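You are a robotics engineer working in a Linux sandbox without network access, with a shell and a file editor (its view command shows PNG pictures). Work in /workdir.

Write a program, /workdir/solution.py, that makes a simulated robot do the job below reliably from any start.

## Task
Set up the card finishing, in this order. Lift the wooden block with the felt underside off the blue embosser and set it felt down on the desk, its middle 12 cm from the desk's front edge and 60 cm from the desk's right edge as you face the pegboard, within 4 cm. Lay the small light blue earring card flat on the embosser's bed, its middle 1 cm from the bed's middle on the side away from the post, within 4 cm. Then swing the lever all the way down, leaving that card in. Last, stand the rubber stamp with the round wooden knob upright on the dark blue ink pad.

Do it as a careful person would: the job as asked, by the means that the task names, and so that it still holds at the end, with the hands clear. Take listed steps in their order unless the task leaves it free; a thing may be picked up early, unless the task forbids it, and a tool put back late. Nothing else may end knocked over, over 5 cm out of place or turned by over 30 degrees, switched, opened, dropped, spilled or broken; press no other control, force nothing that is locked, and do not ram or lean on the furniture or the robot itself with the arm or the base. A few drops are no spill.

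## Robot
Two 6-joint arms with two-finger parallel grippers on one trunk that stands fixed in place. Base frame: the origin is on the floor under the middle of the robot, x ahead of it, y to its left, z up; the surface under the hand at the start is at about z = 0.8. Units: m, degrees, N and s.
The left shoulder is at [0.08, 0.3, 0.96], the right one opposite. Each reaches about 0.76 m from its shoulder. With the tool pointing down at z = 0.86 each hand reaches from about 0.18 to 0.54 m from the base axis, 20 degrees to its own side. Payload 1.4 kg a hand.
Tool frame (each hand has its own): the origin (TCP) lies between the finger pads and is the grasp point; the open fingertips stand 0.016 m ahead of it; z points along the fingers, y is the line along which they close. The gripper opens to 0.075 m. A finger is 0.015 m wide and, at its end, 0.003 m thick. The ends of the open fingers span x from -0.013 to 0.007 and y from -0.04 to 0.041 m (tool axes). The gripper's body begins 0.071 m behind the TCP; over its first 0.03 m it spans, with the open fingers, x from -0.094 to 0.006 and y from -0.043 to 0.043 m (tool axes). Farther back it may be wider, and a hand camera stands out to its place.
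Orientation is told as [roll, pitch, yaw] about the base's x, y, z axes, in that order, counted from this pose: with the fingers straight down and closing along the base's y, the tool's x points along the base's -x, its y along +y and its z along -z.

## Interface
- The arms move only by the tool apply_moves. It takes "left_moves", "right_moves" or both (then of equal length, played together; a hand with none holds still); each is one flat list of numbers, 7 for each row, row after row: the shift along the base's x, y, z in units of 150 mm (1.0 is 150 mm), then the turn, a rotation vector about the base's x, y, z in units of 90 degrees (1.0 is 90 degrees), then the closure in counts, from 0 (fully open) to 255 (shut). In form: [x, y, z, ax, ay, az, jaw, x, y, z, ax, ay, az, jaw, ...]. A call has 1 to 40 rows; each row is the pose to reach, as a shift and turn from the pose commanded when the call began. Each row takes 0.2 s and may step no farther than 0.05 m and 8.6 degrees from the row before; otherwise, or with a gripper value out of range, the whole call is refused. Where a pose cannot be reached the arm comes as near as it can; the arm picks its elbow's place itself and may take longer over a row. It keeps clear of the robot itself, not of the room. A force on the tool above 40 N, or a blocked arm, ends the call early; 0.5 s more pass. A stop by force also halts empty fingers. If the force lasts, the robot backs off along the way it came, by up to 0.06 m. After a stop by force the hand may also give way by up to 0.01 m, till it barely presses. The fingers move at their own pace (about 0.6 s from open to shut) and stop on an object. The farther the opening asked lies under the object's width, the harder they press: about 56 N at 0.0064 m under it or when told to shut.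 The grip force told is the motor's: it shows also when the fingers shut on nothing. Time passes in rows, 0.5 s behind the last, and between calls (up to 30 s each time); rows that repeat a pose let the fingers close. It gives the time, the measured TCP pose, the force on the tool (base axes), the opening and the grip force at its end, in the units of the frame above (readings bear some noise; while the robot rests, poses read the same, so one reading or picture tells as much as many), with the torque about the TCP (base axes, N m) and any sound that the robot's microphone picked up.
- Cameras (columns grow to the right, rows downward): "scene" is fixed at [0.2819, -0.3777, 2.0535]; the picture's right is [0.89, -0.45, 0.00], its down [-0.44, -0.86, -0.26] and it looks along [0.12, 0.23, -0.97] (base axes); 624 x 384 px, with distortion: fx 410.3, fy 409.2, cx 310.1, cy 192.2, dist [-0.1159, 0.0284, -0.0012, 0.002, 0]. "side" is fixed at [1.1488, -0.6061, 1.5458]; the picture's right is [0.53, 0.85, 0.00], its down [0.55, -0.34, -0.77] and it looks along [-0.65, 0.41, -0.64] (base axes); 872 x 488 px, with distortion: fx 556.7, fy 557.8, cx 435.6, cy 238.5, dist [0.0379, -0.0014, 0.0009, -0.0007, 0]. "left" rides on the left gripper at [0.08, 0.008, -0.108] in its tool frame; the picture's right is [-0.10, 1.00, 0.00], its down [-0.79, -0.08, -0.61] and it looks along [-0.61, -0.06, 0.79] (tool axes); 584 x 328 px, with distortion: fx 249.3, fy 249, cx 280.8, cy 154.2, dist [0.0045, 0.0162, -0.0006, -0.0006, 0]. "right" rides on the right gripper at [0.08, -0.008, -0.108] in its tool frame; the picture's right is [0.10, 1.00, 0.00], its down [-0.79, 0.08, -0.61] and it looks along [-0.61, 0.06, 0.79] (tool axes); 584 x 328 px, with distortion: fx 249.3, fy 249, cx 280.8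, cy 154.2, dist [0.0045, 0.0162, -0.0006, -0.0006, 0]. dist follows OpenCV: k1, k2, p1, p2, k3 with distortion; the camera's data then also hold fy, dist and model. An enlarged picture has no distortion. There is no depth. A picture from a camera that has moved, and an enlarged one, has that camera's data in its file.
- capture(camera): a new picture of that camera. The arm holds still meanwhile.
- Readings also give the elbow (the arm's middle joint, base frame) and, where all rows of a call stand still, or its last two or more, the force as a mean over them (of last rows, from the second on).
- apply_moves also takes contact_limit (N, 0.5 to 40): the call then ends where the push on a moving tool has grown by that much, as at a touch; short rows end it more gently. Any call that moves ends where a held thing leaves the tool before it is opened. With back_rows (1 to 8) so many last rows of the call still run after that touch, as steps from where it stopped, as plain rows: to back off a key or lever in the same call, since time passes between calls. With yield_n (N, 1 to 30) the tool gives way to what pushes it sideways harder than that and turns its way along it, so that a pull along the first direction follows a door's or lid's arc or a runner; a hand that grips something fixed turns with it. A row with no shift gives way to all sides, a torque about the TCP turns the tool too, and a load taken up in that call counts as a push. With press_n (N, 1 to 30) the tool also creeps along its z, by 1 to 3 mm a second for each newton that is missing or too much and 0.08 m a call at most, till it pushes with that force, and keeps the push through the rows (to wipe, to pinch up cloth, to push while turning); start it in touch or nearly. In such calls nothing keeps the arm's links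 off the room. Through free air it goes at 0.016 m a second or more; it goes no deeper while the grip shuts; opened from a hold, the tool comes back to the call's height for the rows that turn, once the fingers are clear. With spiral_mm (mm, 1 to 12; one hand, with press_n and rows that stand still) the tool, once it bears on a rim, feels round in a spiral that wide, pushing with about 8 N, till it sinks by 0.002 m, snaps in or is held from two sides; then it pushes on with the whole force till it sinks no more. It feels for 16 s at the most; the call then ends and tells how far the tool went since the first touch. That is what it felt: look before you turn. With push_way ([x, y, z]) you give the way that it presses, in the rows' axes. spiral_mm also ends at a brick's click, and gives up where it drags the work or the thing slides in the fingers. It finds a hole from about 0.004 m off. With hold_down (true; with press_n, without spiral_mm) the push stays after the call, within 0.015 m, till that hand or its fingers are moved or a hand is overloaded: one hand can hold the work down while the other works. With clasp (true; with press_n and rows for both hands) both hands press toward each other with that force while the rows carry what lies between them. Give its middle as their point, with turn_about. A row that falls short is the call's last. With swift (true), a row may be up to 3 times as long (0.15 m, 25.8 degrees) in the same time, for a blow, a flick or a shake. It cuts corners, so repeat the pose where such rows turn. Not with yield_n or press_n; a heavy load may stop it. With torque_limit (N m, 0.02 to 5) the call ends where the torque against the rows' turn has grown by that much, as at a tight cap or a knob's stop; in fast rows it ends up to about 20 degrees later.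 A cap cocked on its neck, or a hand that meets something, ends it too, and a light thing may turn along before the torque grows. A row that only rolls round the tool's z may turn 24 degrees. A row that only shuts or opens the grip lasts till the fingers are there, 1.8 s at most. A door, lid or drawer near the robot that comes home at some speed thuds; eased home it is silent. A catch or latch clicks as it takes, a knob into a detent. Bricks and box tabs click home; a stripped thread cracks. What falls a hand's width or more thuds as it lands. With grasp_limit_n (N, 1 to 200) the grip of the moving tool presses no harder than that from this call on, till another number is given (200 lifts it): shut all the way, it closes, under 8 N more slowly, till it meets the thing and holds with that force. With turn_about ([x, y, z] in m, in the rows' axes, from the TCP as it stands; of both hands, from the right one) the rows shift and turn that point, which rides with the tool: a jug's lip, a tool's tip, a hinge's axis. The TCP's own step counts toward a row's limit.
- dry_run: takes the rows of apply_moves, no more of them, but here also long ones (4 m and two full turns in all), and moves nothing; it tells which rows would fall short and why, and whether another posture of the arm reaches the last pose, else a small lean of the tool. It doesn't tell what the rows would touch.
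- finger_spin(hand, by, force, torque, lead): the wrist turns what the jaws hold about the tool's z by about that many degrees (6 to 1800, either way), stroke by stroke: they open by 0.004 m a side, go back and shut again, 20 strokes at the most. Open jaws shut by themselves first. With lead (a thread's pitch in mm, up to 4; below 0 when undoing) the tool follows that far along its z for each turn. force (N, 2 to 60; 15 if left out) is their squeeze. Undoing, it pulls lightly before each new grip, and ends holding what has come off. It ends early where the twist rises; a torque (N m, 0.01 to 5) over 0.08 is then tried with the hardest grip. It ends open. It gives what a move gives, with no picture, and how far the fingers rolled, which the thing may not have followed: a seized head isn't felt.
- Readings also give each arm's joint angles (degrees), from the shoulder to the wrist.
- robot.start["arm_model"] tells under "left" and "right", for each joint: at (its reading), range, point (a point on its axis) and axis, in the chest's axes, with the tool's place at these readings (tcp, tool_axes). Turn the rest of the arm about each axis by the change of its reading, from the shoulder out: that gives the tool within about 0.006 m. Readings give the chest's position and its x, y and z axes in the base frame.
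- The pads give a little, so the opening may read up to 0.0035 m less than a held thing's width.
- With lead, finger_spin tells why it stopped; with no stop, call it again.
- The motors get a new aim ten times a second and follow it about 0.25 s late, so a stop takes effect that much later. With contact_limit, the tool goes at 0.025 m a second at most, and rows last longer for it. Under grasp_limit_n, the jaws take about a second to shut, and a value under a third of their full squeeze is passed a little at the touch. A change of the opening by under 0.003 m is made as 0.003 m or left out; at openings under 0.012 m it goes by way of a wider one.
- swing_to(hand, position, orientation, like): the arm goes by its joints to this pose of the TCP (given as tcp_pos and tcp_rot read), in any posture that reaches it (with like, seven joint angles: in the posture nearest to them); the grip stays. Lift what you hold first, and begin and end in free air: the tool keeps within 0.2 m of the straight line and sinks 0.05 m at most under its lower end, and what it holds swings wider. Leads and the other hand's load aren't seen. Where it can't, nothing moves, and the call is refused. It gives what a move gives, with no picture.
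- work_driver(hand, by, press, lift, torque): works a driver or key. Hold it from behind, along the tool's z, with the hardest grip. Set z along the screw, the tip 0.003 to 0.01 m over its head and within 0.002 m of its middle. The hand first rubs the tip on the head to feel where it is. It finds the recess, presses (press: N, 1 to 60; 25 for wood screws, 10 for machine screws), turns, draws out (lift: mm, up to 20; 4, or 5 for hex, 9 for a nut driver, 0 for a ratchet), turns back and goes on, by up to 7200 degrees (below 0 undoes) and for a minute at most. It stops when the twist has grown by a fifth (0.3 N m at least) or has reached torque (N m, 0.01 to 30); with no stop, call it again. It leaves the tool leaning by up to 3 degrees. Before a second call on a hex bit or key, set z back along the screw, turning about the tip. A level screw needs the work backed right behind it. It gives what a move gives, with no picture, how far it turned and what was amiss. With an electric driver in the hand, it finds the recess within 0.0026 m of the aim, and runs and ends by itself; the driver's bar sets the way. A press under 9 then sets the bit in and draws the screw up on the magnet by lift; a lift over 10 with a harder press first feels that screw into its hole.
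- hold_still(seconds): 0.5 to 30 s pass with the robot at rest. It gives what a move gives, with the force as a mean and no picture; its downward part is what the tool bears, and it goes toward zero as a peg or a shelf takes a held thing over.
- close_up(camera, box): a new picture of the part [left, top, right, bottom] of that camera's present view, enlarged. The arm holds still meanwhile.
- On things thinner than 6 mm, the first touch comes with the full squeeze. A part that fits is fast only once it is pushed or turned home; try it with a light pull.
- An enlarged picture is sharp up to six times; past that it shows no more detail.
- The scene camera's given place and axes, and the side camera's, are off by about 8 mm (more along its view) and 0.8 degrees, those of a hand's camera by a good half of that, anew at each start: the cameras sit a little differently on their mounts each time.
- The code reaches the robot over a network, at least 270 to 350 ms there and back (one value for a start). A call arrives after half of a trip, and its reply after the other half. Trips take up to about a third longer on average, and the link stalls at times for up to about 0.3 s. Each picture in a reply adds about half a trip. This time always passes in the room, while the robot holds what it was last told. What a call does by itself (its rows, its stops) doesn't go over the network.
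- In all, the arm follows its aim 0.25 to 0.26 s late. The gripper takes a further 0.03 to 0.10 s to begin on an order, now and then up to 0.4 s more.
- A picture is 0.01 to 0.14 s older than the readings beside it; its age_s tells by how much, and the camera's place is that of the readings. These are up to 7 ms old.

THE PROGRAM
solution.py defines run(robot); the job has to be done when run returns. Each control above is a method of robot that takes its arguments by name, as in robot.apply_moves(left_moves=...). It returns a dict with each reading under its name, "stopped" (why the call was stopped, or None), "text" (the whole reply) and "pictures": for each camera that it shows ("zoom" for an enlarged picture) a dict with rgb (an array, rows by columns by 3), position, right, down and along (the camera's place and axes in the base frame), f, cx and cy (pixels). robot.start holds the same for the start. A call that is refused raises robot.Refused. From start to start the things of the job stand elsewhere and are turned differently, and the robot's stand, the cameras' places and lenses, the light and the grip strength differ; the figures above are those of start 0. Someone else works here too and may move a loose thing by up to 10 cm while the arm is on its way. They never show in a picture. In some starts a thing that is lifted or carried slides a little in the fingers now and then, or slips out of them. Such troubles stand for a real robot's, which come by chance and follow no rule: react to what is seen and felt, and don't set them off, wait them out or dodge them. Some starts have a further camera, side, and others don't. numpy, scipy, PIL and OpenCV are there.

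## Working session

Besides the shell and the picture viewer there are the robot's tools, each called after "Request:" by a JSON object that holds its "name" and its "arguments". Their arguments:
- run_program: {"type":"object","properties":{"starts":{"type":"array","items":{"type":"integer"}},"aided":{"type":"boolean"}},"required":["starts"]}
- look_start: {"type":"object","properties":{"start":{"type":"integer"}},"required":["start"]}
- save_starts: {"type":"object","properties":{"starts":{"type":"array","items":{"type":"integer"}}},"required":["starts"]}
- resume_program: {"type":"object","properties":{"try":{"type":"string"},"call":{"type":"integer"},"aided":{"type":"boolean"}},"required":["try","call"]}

Start 0 reads:
clock: 0.0
left_tcp_pos: [0.3966, 0.2978, 0.8849]
left_tcp_rot: [-0.3, 0.0, -0.5]
left_contact_force: [0.2, -0.7, 0.2]
left_moment: [0.0, -0.02, -0.02]
left_finger_gap: 0.0749
left_gripper_force: 0.0
left_joint angles: [0.2, 26.7, 0.0, 93.4, 59.9, 89.7, -0.3]
left_elbow: [0.198, 0.299, 1.1962]
right_tcp_pos: [0.3935, -0.2992, 0.8842]
right_tcp_rot: [-0.4, 0.9, 0.1]
right_contact_force: [0.1, -0.3, -0.2]
right_moment: [0.01, 0.0, -0.03]
right_finger_gap: 0.0749
right_gripper_force: 0.0
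right_joint angles: [0.3, 26.9, 0.0, 93.4, 60.6, 90.4, 0.1]
right_elbow: [0.199, -0.2989, 1.1949]
chest position: [-0.0001, 0.0, 0.9601]
chest axes: [[1.0, 0.0, 0.0], [0.0, 1.0, 0.0], [0.0, 0.0, 1.0]]
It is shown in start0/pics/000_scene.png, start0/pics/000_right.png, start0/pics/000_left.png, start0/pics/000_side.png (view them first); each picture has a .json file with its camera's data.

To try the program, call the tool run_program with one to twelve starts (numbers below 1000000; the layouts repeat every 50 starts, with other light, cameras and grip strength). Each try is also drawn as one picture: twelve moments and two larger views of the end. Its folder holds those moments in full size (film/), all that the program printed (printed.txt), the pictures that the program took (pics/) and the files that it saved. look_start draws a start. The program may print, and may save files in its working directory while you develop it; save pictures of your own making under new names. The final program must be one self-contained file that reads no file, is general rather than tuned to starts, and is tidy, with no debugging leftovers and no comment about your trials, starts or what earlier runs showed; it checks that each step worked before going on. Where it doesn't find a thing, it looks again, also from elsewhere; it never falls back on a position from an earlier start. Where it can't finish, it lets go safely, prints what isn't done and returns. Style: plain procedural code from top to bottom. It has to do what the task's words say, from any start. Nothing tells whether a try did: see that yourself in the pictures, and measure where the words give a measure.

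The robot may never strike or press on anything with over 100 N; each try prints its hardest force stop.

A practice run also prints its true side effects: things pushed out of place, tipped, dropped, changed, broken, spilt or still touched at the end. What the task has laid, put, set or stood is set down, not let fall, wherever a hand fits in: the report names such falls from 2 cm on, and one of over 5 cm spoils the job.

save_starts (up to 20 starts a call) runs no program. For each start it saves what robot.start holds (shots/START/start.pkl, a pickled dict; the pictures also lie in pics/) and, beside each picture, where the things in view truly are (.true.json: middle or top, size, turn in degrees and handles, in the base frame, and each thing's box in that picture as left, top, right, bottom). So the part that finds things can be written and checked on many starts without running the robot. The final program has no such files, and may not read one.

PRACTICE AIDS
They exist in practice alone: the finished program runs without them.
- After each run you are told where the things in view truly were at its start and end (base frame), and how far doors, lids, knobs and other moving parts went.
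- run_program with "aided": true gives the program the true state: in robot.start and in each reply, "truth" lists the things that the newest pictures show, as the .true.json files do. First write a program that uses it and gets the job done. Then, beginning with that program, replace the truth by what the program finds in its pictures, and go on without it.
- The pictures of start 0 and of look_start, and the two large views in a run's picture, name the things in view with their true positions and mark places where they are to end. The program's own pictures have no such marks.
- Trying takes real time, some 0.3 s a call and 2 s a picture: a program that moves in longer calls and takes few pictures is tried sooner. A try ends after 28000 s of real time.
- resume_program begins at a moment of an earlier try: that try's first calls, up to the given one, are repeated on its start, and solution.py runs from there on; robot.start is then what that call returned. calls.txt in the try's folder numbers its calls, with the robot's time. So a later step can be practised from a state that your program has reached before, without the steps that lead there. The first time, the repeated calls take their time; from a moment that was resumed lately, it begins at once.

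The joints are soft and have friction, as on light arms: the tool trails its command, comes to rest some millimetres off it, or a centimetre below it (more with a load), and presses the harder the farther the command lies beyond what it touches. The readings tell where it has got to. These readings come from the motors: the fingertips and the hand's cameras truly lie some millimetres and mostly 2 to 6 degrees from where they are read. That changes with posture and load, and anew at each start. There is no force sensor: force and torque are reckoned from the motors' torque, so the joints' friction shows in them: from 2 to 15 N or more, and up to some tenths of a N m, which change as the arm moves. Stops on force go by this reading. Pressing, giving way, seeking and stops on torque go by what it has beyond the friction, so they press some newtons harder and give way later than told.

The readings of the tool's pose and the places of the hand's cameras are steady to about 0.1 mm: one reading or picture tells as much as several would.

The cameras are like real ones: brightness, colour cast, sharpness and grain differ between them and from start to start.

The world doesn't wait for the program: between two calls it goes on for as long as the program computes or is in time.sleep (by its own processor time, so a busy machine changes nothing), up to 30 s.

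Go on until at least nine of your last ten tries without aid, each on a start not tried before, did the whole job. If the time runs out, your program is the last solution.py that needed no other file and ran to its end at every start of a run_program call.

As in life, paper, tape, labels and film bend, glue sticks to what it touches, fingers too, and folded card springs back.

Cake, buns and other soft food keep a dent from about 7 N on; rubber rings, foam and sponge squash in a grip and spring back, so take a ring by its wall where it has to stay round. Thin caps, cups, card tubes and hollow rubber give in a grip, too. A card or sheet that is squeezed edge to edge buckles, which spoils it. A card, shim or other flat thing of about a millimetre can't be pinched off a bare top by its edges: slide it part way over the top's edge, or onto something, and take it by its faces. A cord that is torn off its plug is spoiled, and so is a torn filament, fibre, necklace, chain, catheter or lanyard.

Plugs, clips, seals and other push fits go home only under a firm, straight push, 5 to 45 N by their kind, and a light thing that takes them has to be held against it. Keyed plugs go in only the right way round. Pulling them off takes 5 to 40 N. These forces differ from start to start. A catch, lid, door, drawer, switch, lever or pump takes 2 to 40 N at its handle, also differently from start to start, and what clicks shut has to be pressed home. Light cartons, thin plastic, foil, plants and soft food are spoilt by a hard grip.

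```bash
cd /workdir; ls -laR . | head -50; cat start0/pics/*.json; nproc; free -g; python3 -c "import cv2,scipy,numpy;print(cv2.__version__,scipy.__version__,numpy.__version__)"; pip list 2>/dev/null
```

```text
.:
total 16
drwxr-xr-x  4 agent agent 4096 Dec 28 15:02 .
drwxr-xr-x 22 root  root  4096 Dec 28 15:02 ..
drwxr-xr-x  2 agent agent 4096 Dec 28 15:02 pics
drwxr-xr-x  3 agent agent 4096 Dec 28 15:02 start0

./pics:
total 8
drwxr-xr-x 2 agent agent 4096 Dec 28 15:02 .
drwxr-xr-x 4 agent agent 4096 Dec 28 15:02 ..

./start0:
total 12
drwxr-xr-x 3 agent agent 4096 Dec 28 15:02 .
drwxr-xr-x 4 agent agent 4096 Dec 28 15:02 ..
drwxr-xr-x 2 agent agent 4096 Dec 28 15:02 pics

./start0/pics:
total 1480
drwxr-xr-x 2 agent agent   4096 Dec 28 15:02 .
drwxr-xr-x 3 agent agent   4096 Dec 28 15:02 ..
-rw-r--r-- 1 agent agent    277 Jan  1  1970 000_left.json
-rw-r--r-- 1 agent agent 232448 Jan  1  1970 000_left.png
-rw-r--r-- 1 agent agent    277 Jan  1  1970 000_right.json
-rw-r--r-- 1 agent agent 256959 Jan  1  1970 000_right.png
-rw-r--r-- 1 agent agent    277 Jan  1  1970 000_scene.json
-rw-r--r-- 1 agent agent 381542 Jan  1  1970 000_scene.png
-rw-r--r-- 1 agent agent    276 Jan  1  1970 000_side.json
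-rw-r--r-- 1 agent agent 611321 Jan  1  1970 000_side.png
{"position": [0.3178, 0.3068, 0.9918], "right": [0.108, 0.9941, -0.0055], "down": [0.7861, -0.082, 0.6126], "along": [0.6086, -0.0705, -0.7903], "f": 249.3, "cx": 280.8, "cy": 154.2, "fy": 249.0, "dist": [0.0045, 0.0162, -0.0006, -0.0006, 0], "model": "radial", "age_s": 0.028}{"position": [0.3148, -0.3071, 0.9927], "right": [-0.0979, 0.9952, -0.005], "down": [0.796, 0.0814, 0.5998], "along": [0.5974, 0.0547, -0.8001], "f": 249.3, "cx": 280.8, "cy": 154.2, "fy": 249.0, "dist": [0.0045, 0.0162, -0.0006, -0.0006, 0], "model": "radial", "age_s": 0.043}{"position": [0.2819, -0.3777, 2.0535], "right": [0.8921, -0.4519, 0.0], "down": [-0.4363, -0.8613, -0.2604], "along": [0.1177, 0.2323, -0.9655], "f": 410.3, "cx": 310.1, "cy": 192.2, "fy": 409.2, "dist": [-0.1159, 0.0284, -0.0012, 0.002, 0], "model": "radial", "age_s": 0.062}{"position": [1.1488, -0.6061, 1.5458], "right": [0.5286, 0.8489, 0.0], "down": [0.5454, -0.3396, -0.7663], "along": [-0.6505, 0.405, -0.6425], "f": 556.7, "cx": 435.6, "cy": 238.5, "fy": 557.8, "dist": [0.0379, -0.0014, 0.0009, -0.0007, 0], "model": "radial", "age_s": 0.042}2
               total        used        free      shared  buff/cache   available
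Mem:               3           0           3           0           0           3
Swap:              0           0           0
4.12.0 1.16.1 2.3.5
```

View /workdir/start0/pics/000_scene.png

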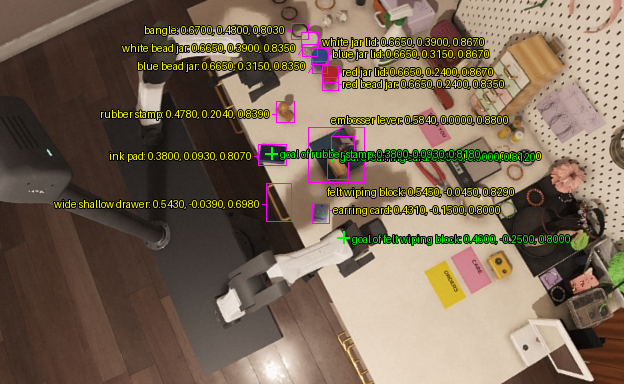

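View /workdir/start0/pics/000_side.png

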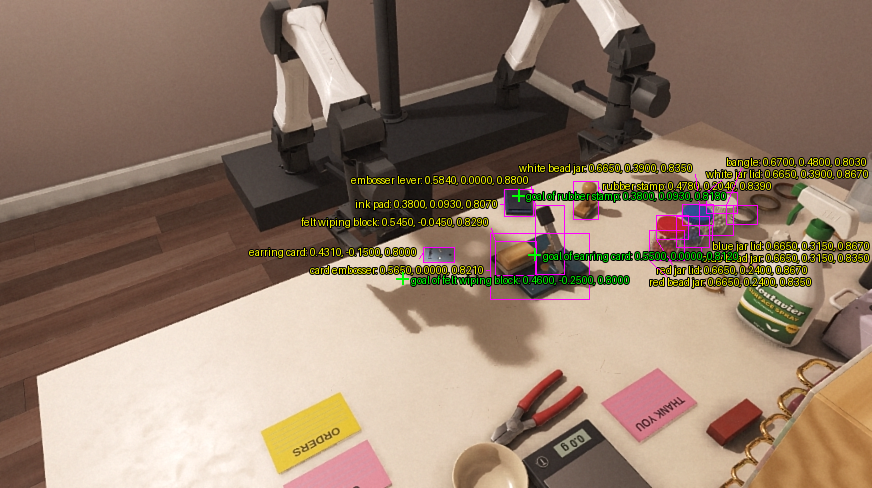

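View /workdir/start0/pics/000_left.png

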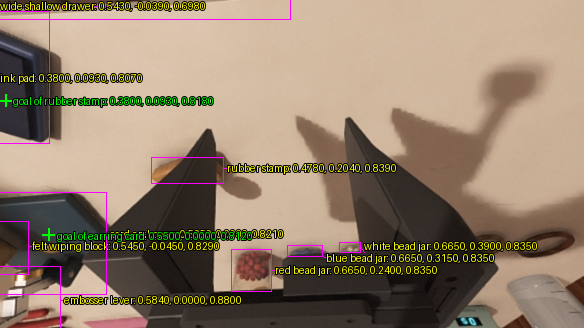

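View /workdir/start0/pics/000_right.png

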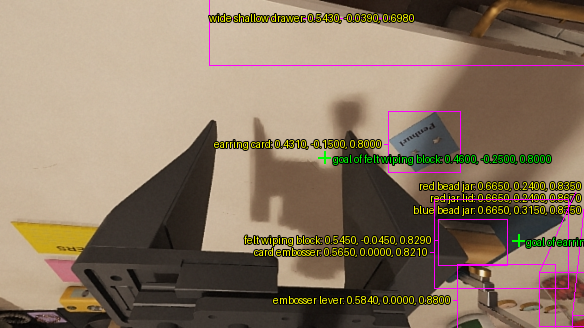

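Request:
{"name": "save_starts", "arguments": {"starts": [0,1,2,3,4,5,6,7,8,9,10,11,12,13,14,15,16,17,18,19]}}

```text
shots/0: start.pkl, pics/000_scene.true.json, pics/000_right.true.json, pics/000_left.true.json, pics/000_side.true.json
shots/1: start.pkl, pics/000_scene.true.json, pics/000_right.true.json, pics/000_left.true.json, pics/000_side.true.json
shots/2: start.pkl, pics/000_scene.true.json, pics/000_right.true.json, pics/000_left.true.json, pics/000_side.true.json
shots/3: start.pkl, pics/000_scene.true.json, pics/000_right.true.json, pics/000_left.true.json, pics/000_side.true.json
shots/4: start.pkl, pics/000_scene.true.json, pics/000_right.true.json, pics/000_left.true.json, pics/000_side.true.json
shots/5: start.pkl, pics/000_scene.true.json, pics/000_right.true.json, pics/000_left.true.json, pics/000_side.true.json
shots/6: start.pkl, pics/000_scene.true.json, pics/000_right.true.json, pics/000_left.true.json, pics/000_side.true.json
shots/7: start.pkl, pics/000_scene.true.json, pics/000_right.true.json, pics/000_left.true.json, pics/000_side.true.json
shots/8: start.pkl, pics/000_scene.true.json, pics/000_right.true.json, pics/000_left.true.json, pics/000_side.true.json
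shots/9: start.pkl, pics/000_scene.true.json, pics/000_right.true.json, pics/000_left.true.json, pics/000_side.true.json
shots/10: start.pkl, pics/000_scene.true.json, pics/000_right.true.json, pics/000_left.true.json, pics/000_side.true.json
shots/11: start.pkl, pics/000_scene.true.json, pics/000_right.true.json, pics/000_left.true.json, pics/000_side.true.json
shots/12: start.pkl, pics/000_scene.true.json, pics/000_right.true.json, pics/000_left.true.json, pics/000_side.true.json
shots/13: start.pkl, pics/000_scene.true.json, pics/000_right.true.json, pics/000_left.true.json, pics/000_side.true.json
shots/14: start.pkl, pics/000_scene.true.json, pics/000_right.true.json, pics/000_left.true.json, pics/000_side.true.json
shots/15: start.pkl, pics/000_scene.true.json, pics/000_right.true.json, pics/000_left.true.json, pics/000_side.true.json
shots/16: start.pkl, pics/000_scene.true.json, pics/000_right.true.json, pics/000_left.true.json, pics/000_side.true.json
shots/17: start.pkl, pics/000_scene.true.json, pics/000_right.true.json, pics/000_left.true.json, pics/000_side.true.json
shots/18: start.pkl, pics/000_scene.true.json, pics/000_right.true.json, pics/000_left.true.json, pics/000_side.true.json
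shots/19: start.pkl, pics/000_scene.true.json, pics/000_right.true.json, pics/000_left.true.json, pics/000_side.true.json
```

```bash
cd /workdir; ls -R shots | head -40; cat shots/0/pics/*scene*.true.json
```

```text
shots:
0
1
10
11
12
13
14
15
16
17
18
19
2
3
4
5
6
7
8
9

shots/0:
pics
start.pkl

shots/0/pics:
000_left.json
000_left.png
000_left.true.json
000_right.json
000_right.png
000_right.true.json
000_scene.json
000_scene.png
000_scene.true.json
000_side.json
000_side.png
000_side.true.json

{"time_s": 0.0, "things": [{"name": "felt wiping block", "centre": [0.545, -0.045, 0.829], "size": [0.07, 0.04, 0.034], "yaw": -90.0, "tilt": 0, "foot_top_z": [0.812, 0.846], "box": [327, 153, 348, 179]}, {"name": "desk front", "top": [0.48, -0.05, 0.8], "size": [1.16, 0.25], "yaw": -90.0}, {"name": "earring card", "centre": [0.431, -0.15, 0.8], "size": [0.045, 0.06, 0.001], "yaw": -35.0, "tilt": 0, "foot_top_z": [0.8, 0.801], "box": [312, 203, 329, 223]}, {"name": "embosser bed", "top": [0.56, 0.0, 0.812], "size": [0.136, 0.086], "yaw": -90.0}, {"name": "embosser lever", "centre": [0.584, 0.0, 0.88], "handles": [[0.562, 0.0, 0.928]], "moves": "turns", "axis": [0.0, -1.0, 0.0], "pivot": [0.616, 0.0, 0.83], "now": -0.0, "shut_open": [0.0, 45.0], "box": [331, 136, 354, 151]}, {"name": "rubber stamp", "centre": [0.478, 0.204, 0.839], "size": [0.062, 0.032, 0.078], "yaw": 108.0, "tilt": 0, "foot_top_z": [0.8, 0.878], "handles": [[0.478, 0.204, 0.861]], "box": [276, 101, 294, 122]}, {"name": "ink pad", "centre": [0.38, 0.093, 0.807], "size": [0.085, 0.06, 0.015], "yaw": 147.0, "tilt": 0, "foot_top_z": [0.8, 0.815], "box": [258, 144, 286, 165]}, {"name": "blue jar lid", "centre": [0.665, 0.315, 0.867], "size": [0.056, 0.055, 0.013], "yaw": -90.0, "tilt": 0, "foot_top_z": [0.86,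 0.873], "box": [311, 48, 328, 64]}, {"name": "blue bead jar", "centre": [0.665, 0.315, 0.835], "size": [0.052, 0.052, 0.07], "yaw": -90.0, "tilt": 0, "foot_top_z": [0.8, 0.87], "box": [312, 61, 327, 73]}, {"name": "red jar lid", "centre": [0.665, 0.24, 0.867], "size": [0.056, 0.055, 0.013], "yaw": -90.0, "tilt": 0, "foot_top_z": [0.86, 0.873], "box": [322, 65, 338, 82]}, {"name": "red bead jar", "centre": [0.665, 0.24, 0.835], "size": [0.052, 0.052, 0.07], "yaw": -90.0, "tilt": 0, "foot_top_z": [0.8, 0.87], "box": [322, 77, 338, 90]}, {"name": "white jar lid", "centre": [0.665, 0.39, 0.867], "size": [0.056, 0.055, 0.013], "yaw": -90.0, "tilt": 0, "foot_top_z": [0.86, 0.873], "box": [301, 32, 318, 47]}, {"name": "white bead jar", "centre": [0.665, 0.39, 0.835], "size": [0.052, 0.052, 0.07], "yaw": -90.0, "tilt": 0, "foot_top_z": [0.8, 0.87], "box": [302, 44, 317, 56]}, {"name": "bangle", "centre": [0.67, 0.48, 0.803], "size": [0.063, 0.06, 0.007], "yaw": -90.0, "tilt": 0, "foot_top_z": [0.8, 0.807], "box": [291, 23, 308, 39]}, {"name": "card embosser", "centre": [0.565, 0.0, 0.821], "size": [0.144, 0.13, 0.042], "yaw": -90.0, "tilt": 0, "foot_top_z": [0.8, 0.842], "box": [308, 127, 364, 182]}, {"name": "wide shallow drawer", "centre": [0.543, -0.039, 0.698], "handles": [[0.315, -0.039, 0.716]], "moves": "slides", "axis": [-1.0, 0.0, 0.0], "now": 0.0, "shut_open": [0.0, 0.36], "box": [266, 183, 291, 221]}]}
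```

Request:
{"name": "save_starts", "arguments": {"starts": [20,21,22,23,24,25,26,27,28,29,30,31,32,33,34,35,36,37,38,39]}}

```text
shots/20: start.pkl, pics/000_scene.true.json, pics/000_right.true.json, pics/000_left.true.json, pics/000_side.true.json
shots/21: start.pkl, pics/000_scene.true.json, pics/000_right.true.json, pics/000_left.true.json, pics/000_side.true.json
shots/22: start.pkl, pics/000_scene.true.json, pics/000_right.true.json, pics/000_left.true.json, pics/000_side.true.json
shots/23: start.pkl, pics/000_scene.true.json, pics/000_right.true.json, pics/000_left.true.json, pics/000_side.true.json
shots/24: start.pkl, pics/000_scene.true.json, pics/000_right.true.json, pics/000_left.true.json, pics/000_side.true.json
shots/25: start.pkl, pics/000_scene.true.json, pics/000_right.true.json, pics/000_left.true.json, pics/000_side.true.json
shots/26: start.pkl, pics/000_scene.true.json, pics/000_right.true.json, pics/000_left.true.json, pics/000_side.true.json
shots/27: start.pkl, pics/000_scene.true.json, pics/000_right.true.json, pics/000_left.true.json, pics/000_side.true.json
shots/28: start.pkl, pics/000_scene.true.json, pics/000_right.true.json, pics/000_left.true.json, pics/000_side.true.json
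shots/29: start.pkl, pics/000_scene.true.json, pics/000_right.true.json, pics/000_left.true.json, pics/000_side.true.json
shots/30: start.pkl, pics/000_scene.true.json, pics/000_right.true.json, pics/000_left.true.json, pics/000_side.true.json
shots/31: start.pkl, pics/000_scene.true.json, pics/000_right.true.json, pics/000_left.true.json, pics/000_side.true.json
shots/32: start.pkl, pics/000_scene.true.json, pics/000_right.true.json, pics/000_left.true.json, pics/000_side.true.json
shots/33: start.pkl, pics/000_scene.true.json, pics/000_right.true.json, pics/000_left.true.json, pics/000_side.true.json
shots/34: start.pkl, pics/000_scene.true.json, pics/000_right.true.json, pics/000_left.true.json, pics/000_side.true.json
shots/35: start.pkl, pics/000_scene.true.json, pics/000_right.true.json, pics/000_left.true.json, pics/000_side.true.json
shots/36: start.pkl, pics/000_scene.true.json, pics/000_right.true.json, pics/000_left.true.json, pics/000_side.true.json
shots/37: start.pkl, pics/000_scene.true.json, pics/000_right.true.json, pics/000_left.true.json, pics/000_side.true.json
shots/38: start.pkl, pics/000_scene.true.json, pics/000_right.true.json, pics/000_left.true.json, pics/000_side.true.json
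shots/39: start.pkl, pics/000_scene.true.json, pics/000_right.true.json, pics/000_left.true.json, pics/000_side.true.json
```

```bash
cd /workdir; mkdir -p dev; cat > dev/summ.py <<'E'
import json,glob,pickle,os,sys
import numpy as np
def truth(s):
    T={}
    for f in sorted(glob.glob(f'/workdir/shots/{s}/pics/*.true.json')):
        for t in json.load(open(f))['things']:
            T.setdefault(t['name'],t)
    return T
if __name__=='__main__':
  for s in sorted(int(x) for x in os.listdir('shots')):
    T=truth(s); st=pickle.load(open(f'shots/{s}/start.pkl','rb'))
    def g(n):
        t=T.get(n)
        if not t: return n[:4]+' --'
        c=t.get('centre',t.get('top'))
        return '%s %.3f %.3f %.3f y%4.0f'%(n[:4],*c,t.get('yaw',0))
    print(s,'S' if 'side' in st['pictures'] else '-',' | '.join(g(n) for n in ['desk front','embosser bed','felt wiping block','earring card','rubber stamp','ink pad']))
E
python3 dev/summ.py; python3 -c "
import pickle
s=pickle.load(open('shots/0/start.pkl','rb'))
for k,v in s.items():
    if k=='pictures':
        for c,p in v.items(): print(c,{a:(b if a!='rgb' else (b.shape,b.dtype)) for a,b in p.items()})
    else: print(k,repr(v))
"
```

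```text
0 S desk 0.480 -0.050 0.800 y -90 | embo 0.560 0.000 0.812 y -90 | felt 0.545 -0.045 0.829 y -90 | earr 0.431 -0.150 0.800 y -35 | rubb 0.478 0.204 0.839 y 108 | ink  0.380 0.093 0.807 y 147
1 S desk 0.430 -0.050 0.800 y -90 | embo 0.510 0.000 0.812 y -90 | felt 0.495 -0.045 0.829 y -90 | earr 0.378 -0.147 0.800 y 137 | rubb 0.538 0.290 0.839 y 129 | ink  0.371 0.124 0.807 y-175
2 S desk 0.430 0.000 0.800 y -90 | embo 0.510 0.050 0.812 y -90 | felt 0.495 0.005 0.829 y -90 | earr 0.526 -0.074 0.800 y -78 | rubb 0.540 0.294 0.839 y  84 | ink  0.372 0.134 0.807 y -87
3 S desk 0.430 -0.050 0.800 y -90 | embo 0.510 0.000 0.812 y -90 | felt 0.495 -0.045 0.829 y -90 | earr 0.444 -0.157 0.800 y 168 | rubb 0.490 0.245 0.839 y -92 | ink  0.411 0.194 0.807 y 165
4 S desk 0.430 -0.100 0.800 y -90 | embo 0.510 -0.050 0.812 y -90 | felt 0.495 -0.095 0.829 y -90 | earr 0.336 -0.148 0.800 y  51 | rubb 0.513 0.225 0.839 y   8 | ink  0.322 -0.014 0.807 y-100
5 S desk 0.430 -0.100 0.800 y -90 | embo 0.510 -0.050 0.812 y -90 | felt 0.495 -0.095 0.829 y -90 | earr 0.480 -0.180 0.800 y -35 | rubb 0.430 0.203 0.839 y-146 | ink  0.333 0.160 0.807 y  -2
6 S desk 0.430 -0.050 0.800 y -90 | embo 0.510 0.000 0.812 y -90 | felt 0.495 -0.045 0.829 y -90 | earr 0.396 -0.075 0.800 y-175 | rubb 0.537 0.234 0.839 y-124 | ink  0.354 0.095 0.807 y   6
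7 S desk 0.430 -0.050 0.800 y -90 | embo 0.510 0.000 0.812 y -90 | felt 0.495 -0.045 0.829 y -90 | earr 0.509 -0.127 0.800 y -19 | rubb 0.499 0.289 0.839 y 167 | ink  0.369 0.056 0.807 y-140
8 S desk 0.480 -0.100 0.800 y -90 | embo 0.560 -0.050 0.812 y -90 | felt 0.545 -0.095 0.829 y -90 | earr 0.432 -0.200 0.800 y-142 | rubb 0.542 0.149 0.839 y-165 | ink  0.374 0.089 0.807 y -58
9 S desk 0.430 -0.100 0.800 y -90 | embo 0.510 -0.050 0.812 y -90 | felt 0.495 -0.095 0.829 y -90 | earr 0.541 -0.202 0.800 y 173 | rubb 0.460 0.168 0.839 y 133 | ink  0.341 0.008 0.807 y  97
10 S desk 0.380 -0.100 0.800 y -90 | embo 0.460 -0.050 0.812 y -90 | felt 0.445 -0.095 0.829 y -90 | earr 0.281 -0.259 0.800 y 102 | rubb 0.365 0.240 0.839 y  24 | ink  0.328 0.098 0.807 y 178
11 S desk 0.430 0.000 0.800 y -90 | embo 0.510 0.050 0.812 y -90 | felt 0.495 0.005 0.829 y -90 | earr 0.554 -0.076 0.800 y  -8 | rubb 0.490 0.356 0.839 y  -1 | ink  0.367 0.106 0.807 y-140
12 S desk 0.380 0.000 0.800 y -90 | embo 0.460 0.050 0.812 y -90 | felt 0.445 0.005 0.829 y -90 | earr 0.457 -0.130 0.800 y -55 | rubb 0.495 0.223 0.839 y  -9 | ink  0.417 0.310 0.807 y 106
13 S desk 0.430 0.000 0.800 y -90 | embo 0.510 0.050 0.812 y -90 | felt 0.495 0.005 0.829 y -90 | earr 0.333 -0.113 0.800 y 119 | rubb 0.548 0.206 0.839 y  65 | ink  0.340 0.149 0.807 y-144
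14 S desk 0.430 -0.100 0.800 y -90 | embo 0.510 -0.050 0.812 y -90 | felt 0.495 -0.095 0.829 y -90 | earr 0.520 -0.266 0.800 y  78 | rubb 0.493 0.170 0.839 y-169 | ink  0.361 0.140 0.807 y  16
15 S desk 0.430 -0.100 0.800 y -90 | embo 0.510 -0.050 0.812 y -90 | felt 0.495 -0.095 0.829 y -90 | earr 0.484 -0.238 0.800 y-155 | rubb 0.451 0.089 0.839 y 153 | ink  0.348 0.231 0.807 y 164
16 S desk 0.380 -0.100 0.800 y -90 | embo 0.460 -0.050 0.812 y -90 | felt 0.445 -0.095 0.829 y -90 | earr 0.492 -0.292 0.800 y -86 | rubb 0.479 0.259 0.839 y  33 | ink  0.353 0.127 0.807 y -28
17 S desk 0.430 -0.050 0.800 y -90 | embo 0.510 0.000 0.812 y -90 | felt 0.495 -0.045 0.829 y -90 | earr 0.350 -0.070 0.800 y 178 | rubb 0.440 0.243 0.839 y 122 | ink  0.382 0.046 0.807 y 167
18 S desk 0.380 0.000 0.800 y -90 | embo 0.460 0.050 0.812 y -90 | felt 0.445 0.005 0.829 y -90 | earr 0.321 -0.026 0.800 y 102 | rubb 0.502 0.220 0.839 y  97 | ink  0.305 0.145 0.807 y -65
19 S desk 0.430 -0.100 0.800 y -90 | embo 0.510 -0.050 0.812 y -90 | felt 0.495 -0.095 0.829 y -90 | earr 0.320 -0.177 0.800 y-130 | rubb 0.540 0.070 0.839 y  83 | ink  0.370 0.162 0.807 y  47
20 S desk 0.380 -0.050 0.800 y -90 | embo 0.460 0.000 0.812 y -90 | felt 0.445 -0.045 0.829 y -90 | earr 0.510 -0.172 0.800 y 176 | rubb 0.432 0.203 0.839 y 148 | ink  0.327 0.051 0.807 y-177
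21 S desk 0.430 -0.050 0.800 y -90 | embo 0.510 0.000 0.812 y -90 | felt 0.495 -0.045 0.829 y -90 | earr 0.496 -0.249 0.800 y -23 | rubb 0.453 0.266 0.839 y -22 | ink  0.371 0.114 0.807 y-100
22 S desk 0.380 -0.050 0.800 y -90 | embo 0.460 0.000 0.812 y -90 | felt 0.445 -0.045 0.829 y -90 | earr 0.334 -0.114 0.800 y -98 | rubb 0.487 0.249 0.839 y-161 | ink  0.328 0.050 0.807 y-115
23 S desk 0.430 -0.050 0.800 y -90 | embo 0.510 0.000 0.812 y -90 | felt 0.495 -0.045 0.829 y -90 | earr 0.553 -0.139 0.800 y  14 | rubb 0.536 0.195 0.839 y 131 | ink  0.374 0.284 0.807 y-113
24 S desk 0.430 -0.050 0.800 y -90 | embo 0.510 0.000 0.812 y -90 | felt 0.495 -0.045 0.829 y -90 | earr 0.395 -0.137 0.800 y  71 | rubb 0.476 0.208 0.839 y-111 | ink  0.374 0.114 0.807 y 127
25 S desk 0.480 -0.100 0.800 y -90 | embo 0.560 -0.050 0.812 y -90 | felt 0.545 -0.095 0.829 y -90 | earr 0.395 -0.168 0.800 y-124 | rubb 0.551 0.210 0.839 y -64 | ink  0.439 0.177 0.807 y  18
26 S desk 0.480 -0.100 0.800 y -90 | embo 0.560 -0.050 0.812 y -90 | felt 0.545 -0.095 0.829 y -90 | earr 0.525 -0.209 0.800 y  83 | rubb 0.554 0.238 0.839 y -59 | ink  0.414 0.198 0.807 y -26
27 S desk 0.380 -0.100 0.800 y -90 | embo 0.460 -0.050 0.812 y -90 | felt 0.445 -0.095 0.829 y -90 | earr 0.509 -0.219 0.800 y-158 | rubb 0.403 0.127 0.839 y  45 | ink  0.297 0.137 0.807 y-131
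28 S desk 0.430 -0.050 0.800 y -90 | embo 0.510 0.000 0.812 y -90 | felt 0.495 -0.045 0.829 y -90 | earr 0.317 -0.117 0.800 y  64 | rubb 0.489 0.135 0.839 y  29 | ink  0.330 0.144 0.807 y 105
29 S desk 0.480 -0.050 0.800 y -90 | embo 0.560 0.000 0.812 y -90 | felt 0.545 -0.045 0.829 y -90 | earr 0.398 -0.146 0.800 y  69 | rubb 0.542 0.282 0.839 y  16 | ink  0.402 0.045 0.807 y -97
30 S desk 0.430 -0.100 0.800 y -90 | embo 0.510 -0.050 0.812 y -90 | felt 0.495 -0.095 0.829 y -90 | earr 0.473 -0.183 0.800 y  63 | rubb 0.431 0.222 0.839 y -69 | ink  0.465 0.106 0.807 y  48
31 S desk 0.430 -0.100 0.800 y -90 | embo 0.510 -0.050 0.812 y -90 | felt 0.495 -0.095 0.829 y -90 | earr 0.405 -0.071 0.800 y  88 | rubb 0.414 0.080 0.839 y 156 | ink  0.416 0.212 0.807 y  -7
32 S desk 0.480 -0.050 0.800 y -90 | embo 0.560 0.000 0.812 y -90 | felt 0.545 -0.045 0.829 y -90 | earr 0.450 -0.014 0.800 y -44 | rubb 0.539 0.123 0.839 y-179 | ink  0.460 0.232 0.807 y 129
33 S desk 0.430 -0.050 0.800 y -90 | embo 0.510 0.000 0.812 y -90 | felt 0.495 -0.045 0.829 y -90 | earr 0.510 -0.130 0.800 y  93 | rubb 0.539 0.125 0.839 y   6 | ink  0.409 0.211 0.807 y-113
34 S desk 0.430 -0.050 0.800 y -90 | embo 0.510 0.000 0.812 y -90 | felt 0.495 -0.045 0.829 y -90 | earr 0.459 -0.163 0.800 y -77 | rubb 0.510 0.192 0.839 y 110 | ink  0.401 0.271 0.807 y  25
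35 S desk 0.480 0.000 0.800 y -90 | embo 0.560 0.050 0.812 y -90 | felt 0.545 0.005 0.829 y -90 | earr 0.605 -0.110 0.800 y -74 | rubb 0.514 0.169 0.839 y  45 | ink  0.386 0.275 0.807 y -44
36 S desk 0.380 -0.050 0.800 y -90 | embo 0.460 0.000 0.812 y -90 | felt 0.445 -0.045 0.829 y -90 | earr 0.329 -0.152 0.800 y -24 | rubb 0.396 0.169 0.839 y -91 | ink  0.314 0.123 0.807 y 110
37 S desk 0.430 -0.050 0.800 y -90 | embo 0.510 0.000 0.812 y -90 | felt 0.495 -0.045 0.829 y -90 | earr 0.400 -0.073 0.800 y 130 | rubb 0.396 0.238 0.839 y 119 | ink  0.362 0.134 0.807 y -23
38 S desk 0.430 0.000 0.800 y -90 | embo 0.510 0.050 0.812 y -90 | felt 0.495 0.005 0.829 y -90 | earr 0.352 -0.099 0.800 y -56 | rubb 0.533 0.345 0.839 y -18 | ink  0.378 0.108 0.807 y  43
39 S desk 0.380 0.000 0.800 y -90 | embo 0.460 0.050 0.812 y -90 | felt 0.445 0.005 0.829 y -90 | earr 0.430 -0.162 0.800 y -78 | rubb 0.487 0.353 0.839 y-133 | ink  0.468 0.235 0.807 y 138
stopped None
text 'clock: 0.0\nleft_tcp_pos: [0.3966, 0.2978, 0.8849]\nleft_tcp_rot: [-0.3, 0.0, -0.5]\nleft_contact_force: [0.2, -0.7, 0.2]\nleft_moment: [0.0, -0.02, -0.02]\nleft_finger_gap: 0.0749\nleft_gripper_force: 0.0\nleft_joint angles: [0.2, 26.7, 0.0, 93.4, 59.9, 89.7, -0.3]\nleft_elbow: [0.198, 0.299, 1.1962]\nright_tcp_pos: [0.3935, -0.2992, 0.8842]\nright_tcp_rot: [-0.4, 0.9, 0.1]\nright_contact_force: [0.1, -0.3, -0.2]\nright_moment: [0.01, 0.0, -0.03]\nright_finger_gap: 0.0749\nright_gripper_force: 0.0\nright_joint angles: [0.3, 26.9, 0.0, 93.4, 60.6, 90.4, 0.1]\nright_elbow: [0.199, -0.2989, 1.1949]\nchest position: [-0.0001, 0.0, 0.9601]\nchest axes: [[1.0, 0.0, 0.0], [0.0, 1.0, 0.0], [0.0, 0.0, 1.0]]'
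clock 0.0
left_tcp_pos [0.3966, 0.2978, 0.8849]
left_tcp_rot [-0.3, 0.0, -0.5]
left_contact_force [0.2, -0.7, 0.2]
left_moment [0.0, -0.02, -0.02]
left_finger_gap 0.0749
left_gripper_force 0.0
left_joint angles [0.2, 26.7, 0.0, 93.4, 59.9, 89.7, -0.3]
left_elbow [0.198, 0.299, 1.1962]
right_tcp_pos [0.3935, -0.2992, 0.8842]
right_tcp_rot [-0.4, 0.9, 0.1]
right_contact_force [0.1, -0.3, -0.2]
right_moment [0.01, 0.0, -0.03]
right_finger_gap 0.0749
right_gripper_force 0.0
right_joint angles [0.3, 26.9, 0.0, 93.4, 60.6, 90.4, 0.1]
right_elbow [0.199, -0.2989, 1.1949]
chest position [-0.0001, 0.0, 0.9601]
chest axes [[1.0, 0.0, 0.0], [0.0, 1.0, 0.0], [0.0, 0.0, 1.0]]
scene {'position': array([ 0.2819, -0.3777,  2.0535]), 'right': array([ 0.8921, -0.4519,  0.    ]), 'down': array([-0.4363, -0.8613, -0.2604]), 'along': array([ 0.1177,  0.2323, -0.9655]), 'f': 410.3, 'cx': 310.1, 'cy': 192.2, 'fy': 409.2, 'dist': array([-0.1159,  0.0284, -0.0012,  0.002 ,  0.    ]), 'model': 'radial', 'age_s': 0.062, 'rgb': ((384, 624, 3), dtype('uint8'))}
right {'position': array([ 0.3148, -0.3071,  0.9927]), 'right': array([-0.0979,  0.9952, -0.005 ]), 'down': array([0.796 , 0.0814, 0.5998]), 'along': array([ 0.5974,  0.0547, -0.8001]), 'f': 249.3, 'cx': 280.8, 'cy': 154.2, 'fy': 249.0, 'dist': array([ 0.0045,  0.0162, -0.0006, -0.0006,  0.    ]), 'model': 'radial', 'age_s': 0.043, 'rgb': ((328, 584, 3), dtype('uint8'))}
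left {'position': array([0.3178, 0.3068, 0.9918]), 'right': array([ 0.108 ,  0.9941, -0.0055]), 'down': array([ 0.7861, -0.082 ,  0.6126]), 'along': array([ 0.6086, -0.0705, -0.7903]), 'f': 249.3, 'cx': 280.8, 'cy': 154.2, 'fy': 249.0, 'dist': array([ 0.0045,  0.0162, -0.0006, -0.0006,  0.    ]), 'model': 'radial', 'age_s': 0.028, 'rgb': ((328, 584, 3), dtype('uint8'))}
side {'position': array([ 1.1488, -0.6061,  1.5458]), 'right': array([0.5286, 0.8489, 0.    ]), 'down': array([ 0.5454, -0.3396, -0.7663]), 'along': array([-0.6505,  0.405 , -0.6425]), 'f': 556.7, 'cx': 435.6, 'cy': 238.5, 'fy': 557.8, 'dist': array([ 0.0379, -0.0014,  0.0009, -0.0007,  0.    ]), 'model': 'radial', 'age_s': 0.042, 'rgb': ((488, 872, 3), dtype('uint8'))}
arm_model {'left': {'at': [0.24, 26.65, 0.0, 93.39, 59.93, 89.67, -0.27], 'range': [[-148.0, 173.0], [-88.0, 118.0], [0.0, 0.0], [2.0, 175.0], [-88.0, 88.0], [2.0, 178.0], [-118.0, 118.0]], 'point': [[0.06, 0.3, -0.0409], [0.08, 0.2999, 0.0], [0.08, 0.2999, 0.0], [0.1984, 0.2994, 0.2359], [0.4405, 0.2984, 0.1652], [0.4801, 0.2982, 0.0912], [0.4406, 0.2982, 0.0559]], 'axis': [[0.0, 0.0, -1.0], [0.0042, 1.0, 0.0], [0.0, 0.0, 0.0], [0.0042, 1.0, 0.0], [0.0042, 1.0, 0.0], [1.0, -0.0042, 0.0004], [-0.0004, 0.0058, 1.0]], 'slides': [False, False, False, False, False, False, False], 'tcp': [0.3966, 0.2978, -0.0751], 'tool_axes': [[-1.0, 0.0089, -0.0005], [0.0089, 0.9999, -0.0058], [0.0004, -0.0058, -1.0]]}, 'right': {'at': [0.27, 26.88, 0.0, 93.36, 60.63, 90.39, 0.15], 'range': [[-148.0, 173.0], [-88.0, 118.0], [0.0, 0.0], [2.0, 175.0], [-88.0, 88.0], [2.0, 178.0], [-118.0, 118.0]], 'point': [[0.06, -0.3, -0.0409], [0.08, -0.2999, 0.0], [0.08, -0.2999, 0.0], [0.1993, -0.2993, 0.2355], [0.4412, -0.2982, 0.164], [0.4796, -0.298, 0.0894], [0.4396, -0.2984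, 0.0547]], 'axis': [[0.0, 0.0, 1.0], [-0.0047, 1.0, 0.0], [0.0, 0.0, 0.0], [-0.0047, 1.0, 0.0], [-0.0047, 1.0, 0.0], [-0.9999, -0.0047, 0.015], [-0.0149, -0.0068, -0.9999]], 'slides': [False, False, False, False, False, False, False], 'tcp': [0.3936, -0.2994, -0.0756], 'tool_axes': [[-0.9999, -0.0022, 0.0149], [-0.0023, 1.0, -0.0068], [-0.0149, -0.0068, -0.9999]]}}
```

```bash
cd /workdir; cat > dev/mont.py <<'E'
import sys,cv2,numpy as np
def mont(files,out,cols,scale=1.0,labels=None):
    ims=[cv2.imread(f) if isinstance(f,str) else f for f in files]
    ims=[cv2.resize(i,None,fx=scale,fy=scale,interpolation=cv2.INTER_CUBIC if scale>1 else cv2.INTER_AREA) for i in ims]
    h=max(i.shape[0] for i in ims);w=max(i.shape[1] for i in ims)
    rows=(len(ims)+cols-1)//cols
    M=np.zeros((rows*h,cols*w,3),np.uint8)
    for k,i in enumerate(ims):
        r,c=divmod(k,cols);M[r*h:r*h+i.shape[0],c*w:c*w+i.shape[1]]=i
        t=labels[k] if labels else (files[k][-28:] if isinstance(files[k],str) else str(k))
        cv2.putText(M,str(t),(c*w+3,r*h+12),0,0.4,(0,255,255),1)
    cv2.imwrite(out,M)
if __name__=='__main__':
    mont(sys.argv[4:],sys.argv[1],int(sys.argv[2]),float(sys.argv[3]))
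E
python3 dev/mont.py dev/m1.png 3 1 shots/{1,2,3,4,5,6,7,8,9,10,11,12}/pics/000_scene.png
python3 - <<'E'
import pickle,numpy as np
np.set_printoptions(precision=3,suppress=True,linewidth=200)
for s in range(0,40,2):
    st=pickle.load(open(f'/workdir/shots/{s}/start.pkl','rb'))
    for c in ['scene','side']:
        p=st['pictures'][c]; print(s,c,p['position'],p['along'],p['f'],p['rgb'].shape[:2],end=' ')
    print(st['pictures']['left']['f'],st['pictures']['left']['rgb'].shape[:2],st['left_tcp_pos'])
E
```

```text
0 scene [ 0.282 -0.378  2.054] [ 0.118  0.232 -0.966] 410.3 (384, 624) 0 side [ 1.149 -0.606  1.546] [-0.65   0.405 -0.642] 556.7 (488, 872) 249.3 (328, 584) [0.3966, 0.2978, 0.8849]
2 scene [ 0.651 -0.033  2.053] [-0.27   0.017 -0.963] 467.4 (384, 624) 2 side [ 1.082 -0.612  1.525] [-0.625  0.459 -0.632] 546.5 (488, 872) 249.3 (328, 584) [0.3941, 0.3025, 0.8911]
4 scene [ 0.237 -0.007  2.102] [ 0.118 -0.08  -0.99 ] 427.6 (384, 624) 4 side [1.089 0.43  1.583] [-0.659 -0.433 -0.615] 657.6 (488, 872) 249.3 (328, 584) [0.3986, 0.2995, 0.8853]
6 scene [0.571 0.269 2.026] [-0.127 -0.221 -0.967] 401.5 (384, 624) 6 side [ 0.817 -0.737  1.709] [-0.342  0.496 -0.798] 467.6 (488, 872) 249.3 (328, 584) [0.3974, 0.2979, 0.8856]
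8 scene [ 0.259 -0.074  2.102] [ 0.085 -0.043 -0.995] 414.0 (384, 624) 8 side [0.984 0.522 1.672] [-0.505 -0.491 -0.71 ] 657.6 (488, 872) 249.3 (328, 584) [0.3995, 0.2995, 0.8855]
10 scene [0.173 0.171 2.058] [ 0.09  -0.194 -0.977] 330.3 (384, 624) 10 side [-0.371 -1.128  1.77 ] [ 0.52   0.64  -0.566] 657.6 (488, 872) 249.3 (328, 584) [0.398, 0.2981, 0.8851]
12 scene [ 0.541 -0.336  2.013] [-0.156  0.194 -0.969] 347.0 (384, 624) 12 side [1.003 0.649 1.541] [-0.626 -0.519 -0.582] 657.6 (488, 872) 249.3 (328, 584) [0.3982, 0.3009, 0.8853]
14 scene [0.218 0.169 2.062] [ 0.093 -0.194 -0.977] 332.7 (384, 624) 14 side [0.946 0.506 1.682] [-0.513 -0.478 -0.713] 657.6 (488, 872) 249.3 (328, 584) [0.3974, 0.2998, 0.885]
16 scene [0.605 0.014 2.042] [-0.199 -0.149 -0.969] 451.7 (384, 624) 16 side [ 0.879 -0.664  1.741] [-0.427  0.425 -0.798] 475.8 (488, 872) 249.3 (328, 584) [0.3972, 0.3007, 0.885]
18 scene [0.142 0.046 2.089] [ 0.142 -0.018 -0.99 ] 467.4 (384, 624) 18 side [ 1.079 -0.497  1.576] [-0.683  0.331 -0.651] 605.4 (488, 872) 249.3 (328, 584) [0.3985, 0.3012, 0.885]
20 scene [ 0.149 -0.115  2.081] [ 0.173 -0.032 -0.984] 467.4 (384, 624) 20 side [-0.364  0.633  1.523] [ 0.67  -0.485 -0.561] 592.7 (488, 872) 249.3 (328, 584) [0.3971, 0.3028, 0.8853]
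22 scene [ 0.151 -0.002  2.085] [ 0.147 -0.07  -0.987] 467.4 (384, 624) 22 side [0.861 0.633 1.643] [-0.485 -0.536 -0.691] 647.9 (488, 872) 249.3 (328, 584) [0.3968, 0.2991, 0.8881]
24 scene [0.225 0.146 2.075] [ 0.085 -0.156 -0.984] 333.3 (384, 624) 24 side [ 0.101 -0.909  2.141] [ 0.19   0.501 -0.844] 657.6 (488, 872) 249.3 (328, 584) [0.3978, 0.301, 0.8848]
26 scene [0.282 0.151 2.067] [ 0.092 -0.18  -0.979] 334.3 (384, 624) 26 side [ 1.128 -0.976  1.881] [-0.444  0.545 -0.711] 619.0 (488, 872) 249.3 (328, 584) [0.393, 0.3021, 0.8901]
28 scene [0.212 0.052 2.097] [ 0.133 -0.098 -0.986] 419.3 (384, 624) 28 side [1.108 0.712 1.954] [-0.494 -0.483 -0.723] 657.6 (488, 872) 249.3 (328, 584) [0.3976, 0.3025, 0.8853]
30 scene [0.239 0.106 2.067] [ 0.112 -0.223 -0.968] 399.0 (384, 624) 30 side [1.006 0.543 1.595] [-0.576 -0.51  -0.639] 657.6 (488, 872) 249.3 (328, 584) [0.3937, 0.2979, 0.8897]
32 scene [0.265 0.176 2.06 ] [ 0.09  -0.174 -0.981] 331.0 (384, 624) 32 side [ 1.042 -0.61   1.688] [-0.532  0.392 -0.751] 513.3 (488, 872) 249.3 (328, 584) [0.3982, 0.3004, 0.8852]
34 scene [0.141 0.028 2.071] [ 0.171 -0.087 -0.982] 458.7 (384, 624) 34 side [ 0.919 -0.62   1.741] [-0.451  0.412 -0.792] 470.3 (488, 872) 249.3 (328, 584) [0.397, 0.2982, 0.8857]
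36 scene [ 0.578 -0.233  2.045] [-0.256  0.046 -0.966] 467.4 (384, 624) 36 side [ 1.019 -0.563  1.635] [-0.636  0.324 -0.7  ] 576.7 (488, 872) 249.3 (328, 584) [0.3977, 0.2972, 0.8849]
38 scene [ 0.599 -0.165  2.054] [-0.125  0.104 -0.987] 390.7 (384, 624) 38 side [1.108 0.769 1.958] [-0.494 -0.487 -0.72 ] 657.6 (488, 872) 249.3 (328, 584) [0.3952, 0.3012, 0.8862]
```

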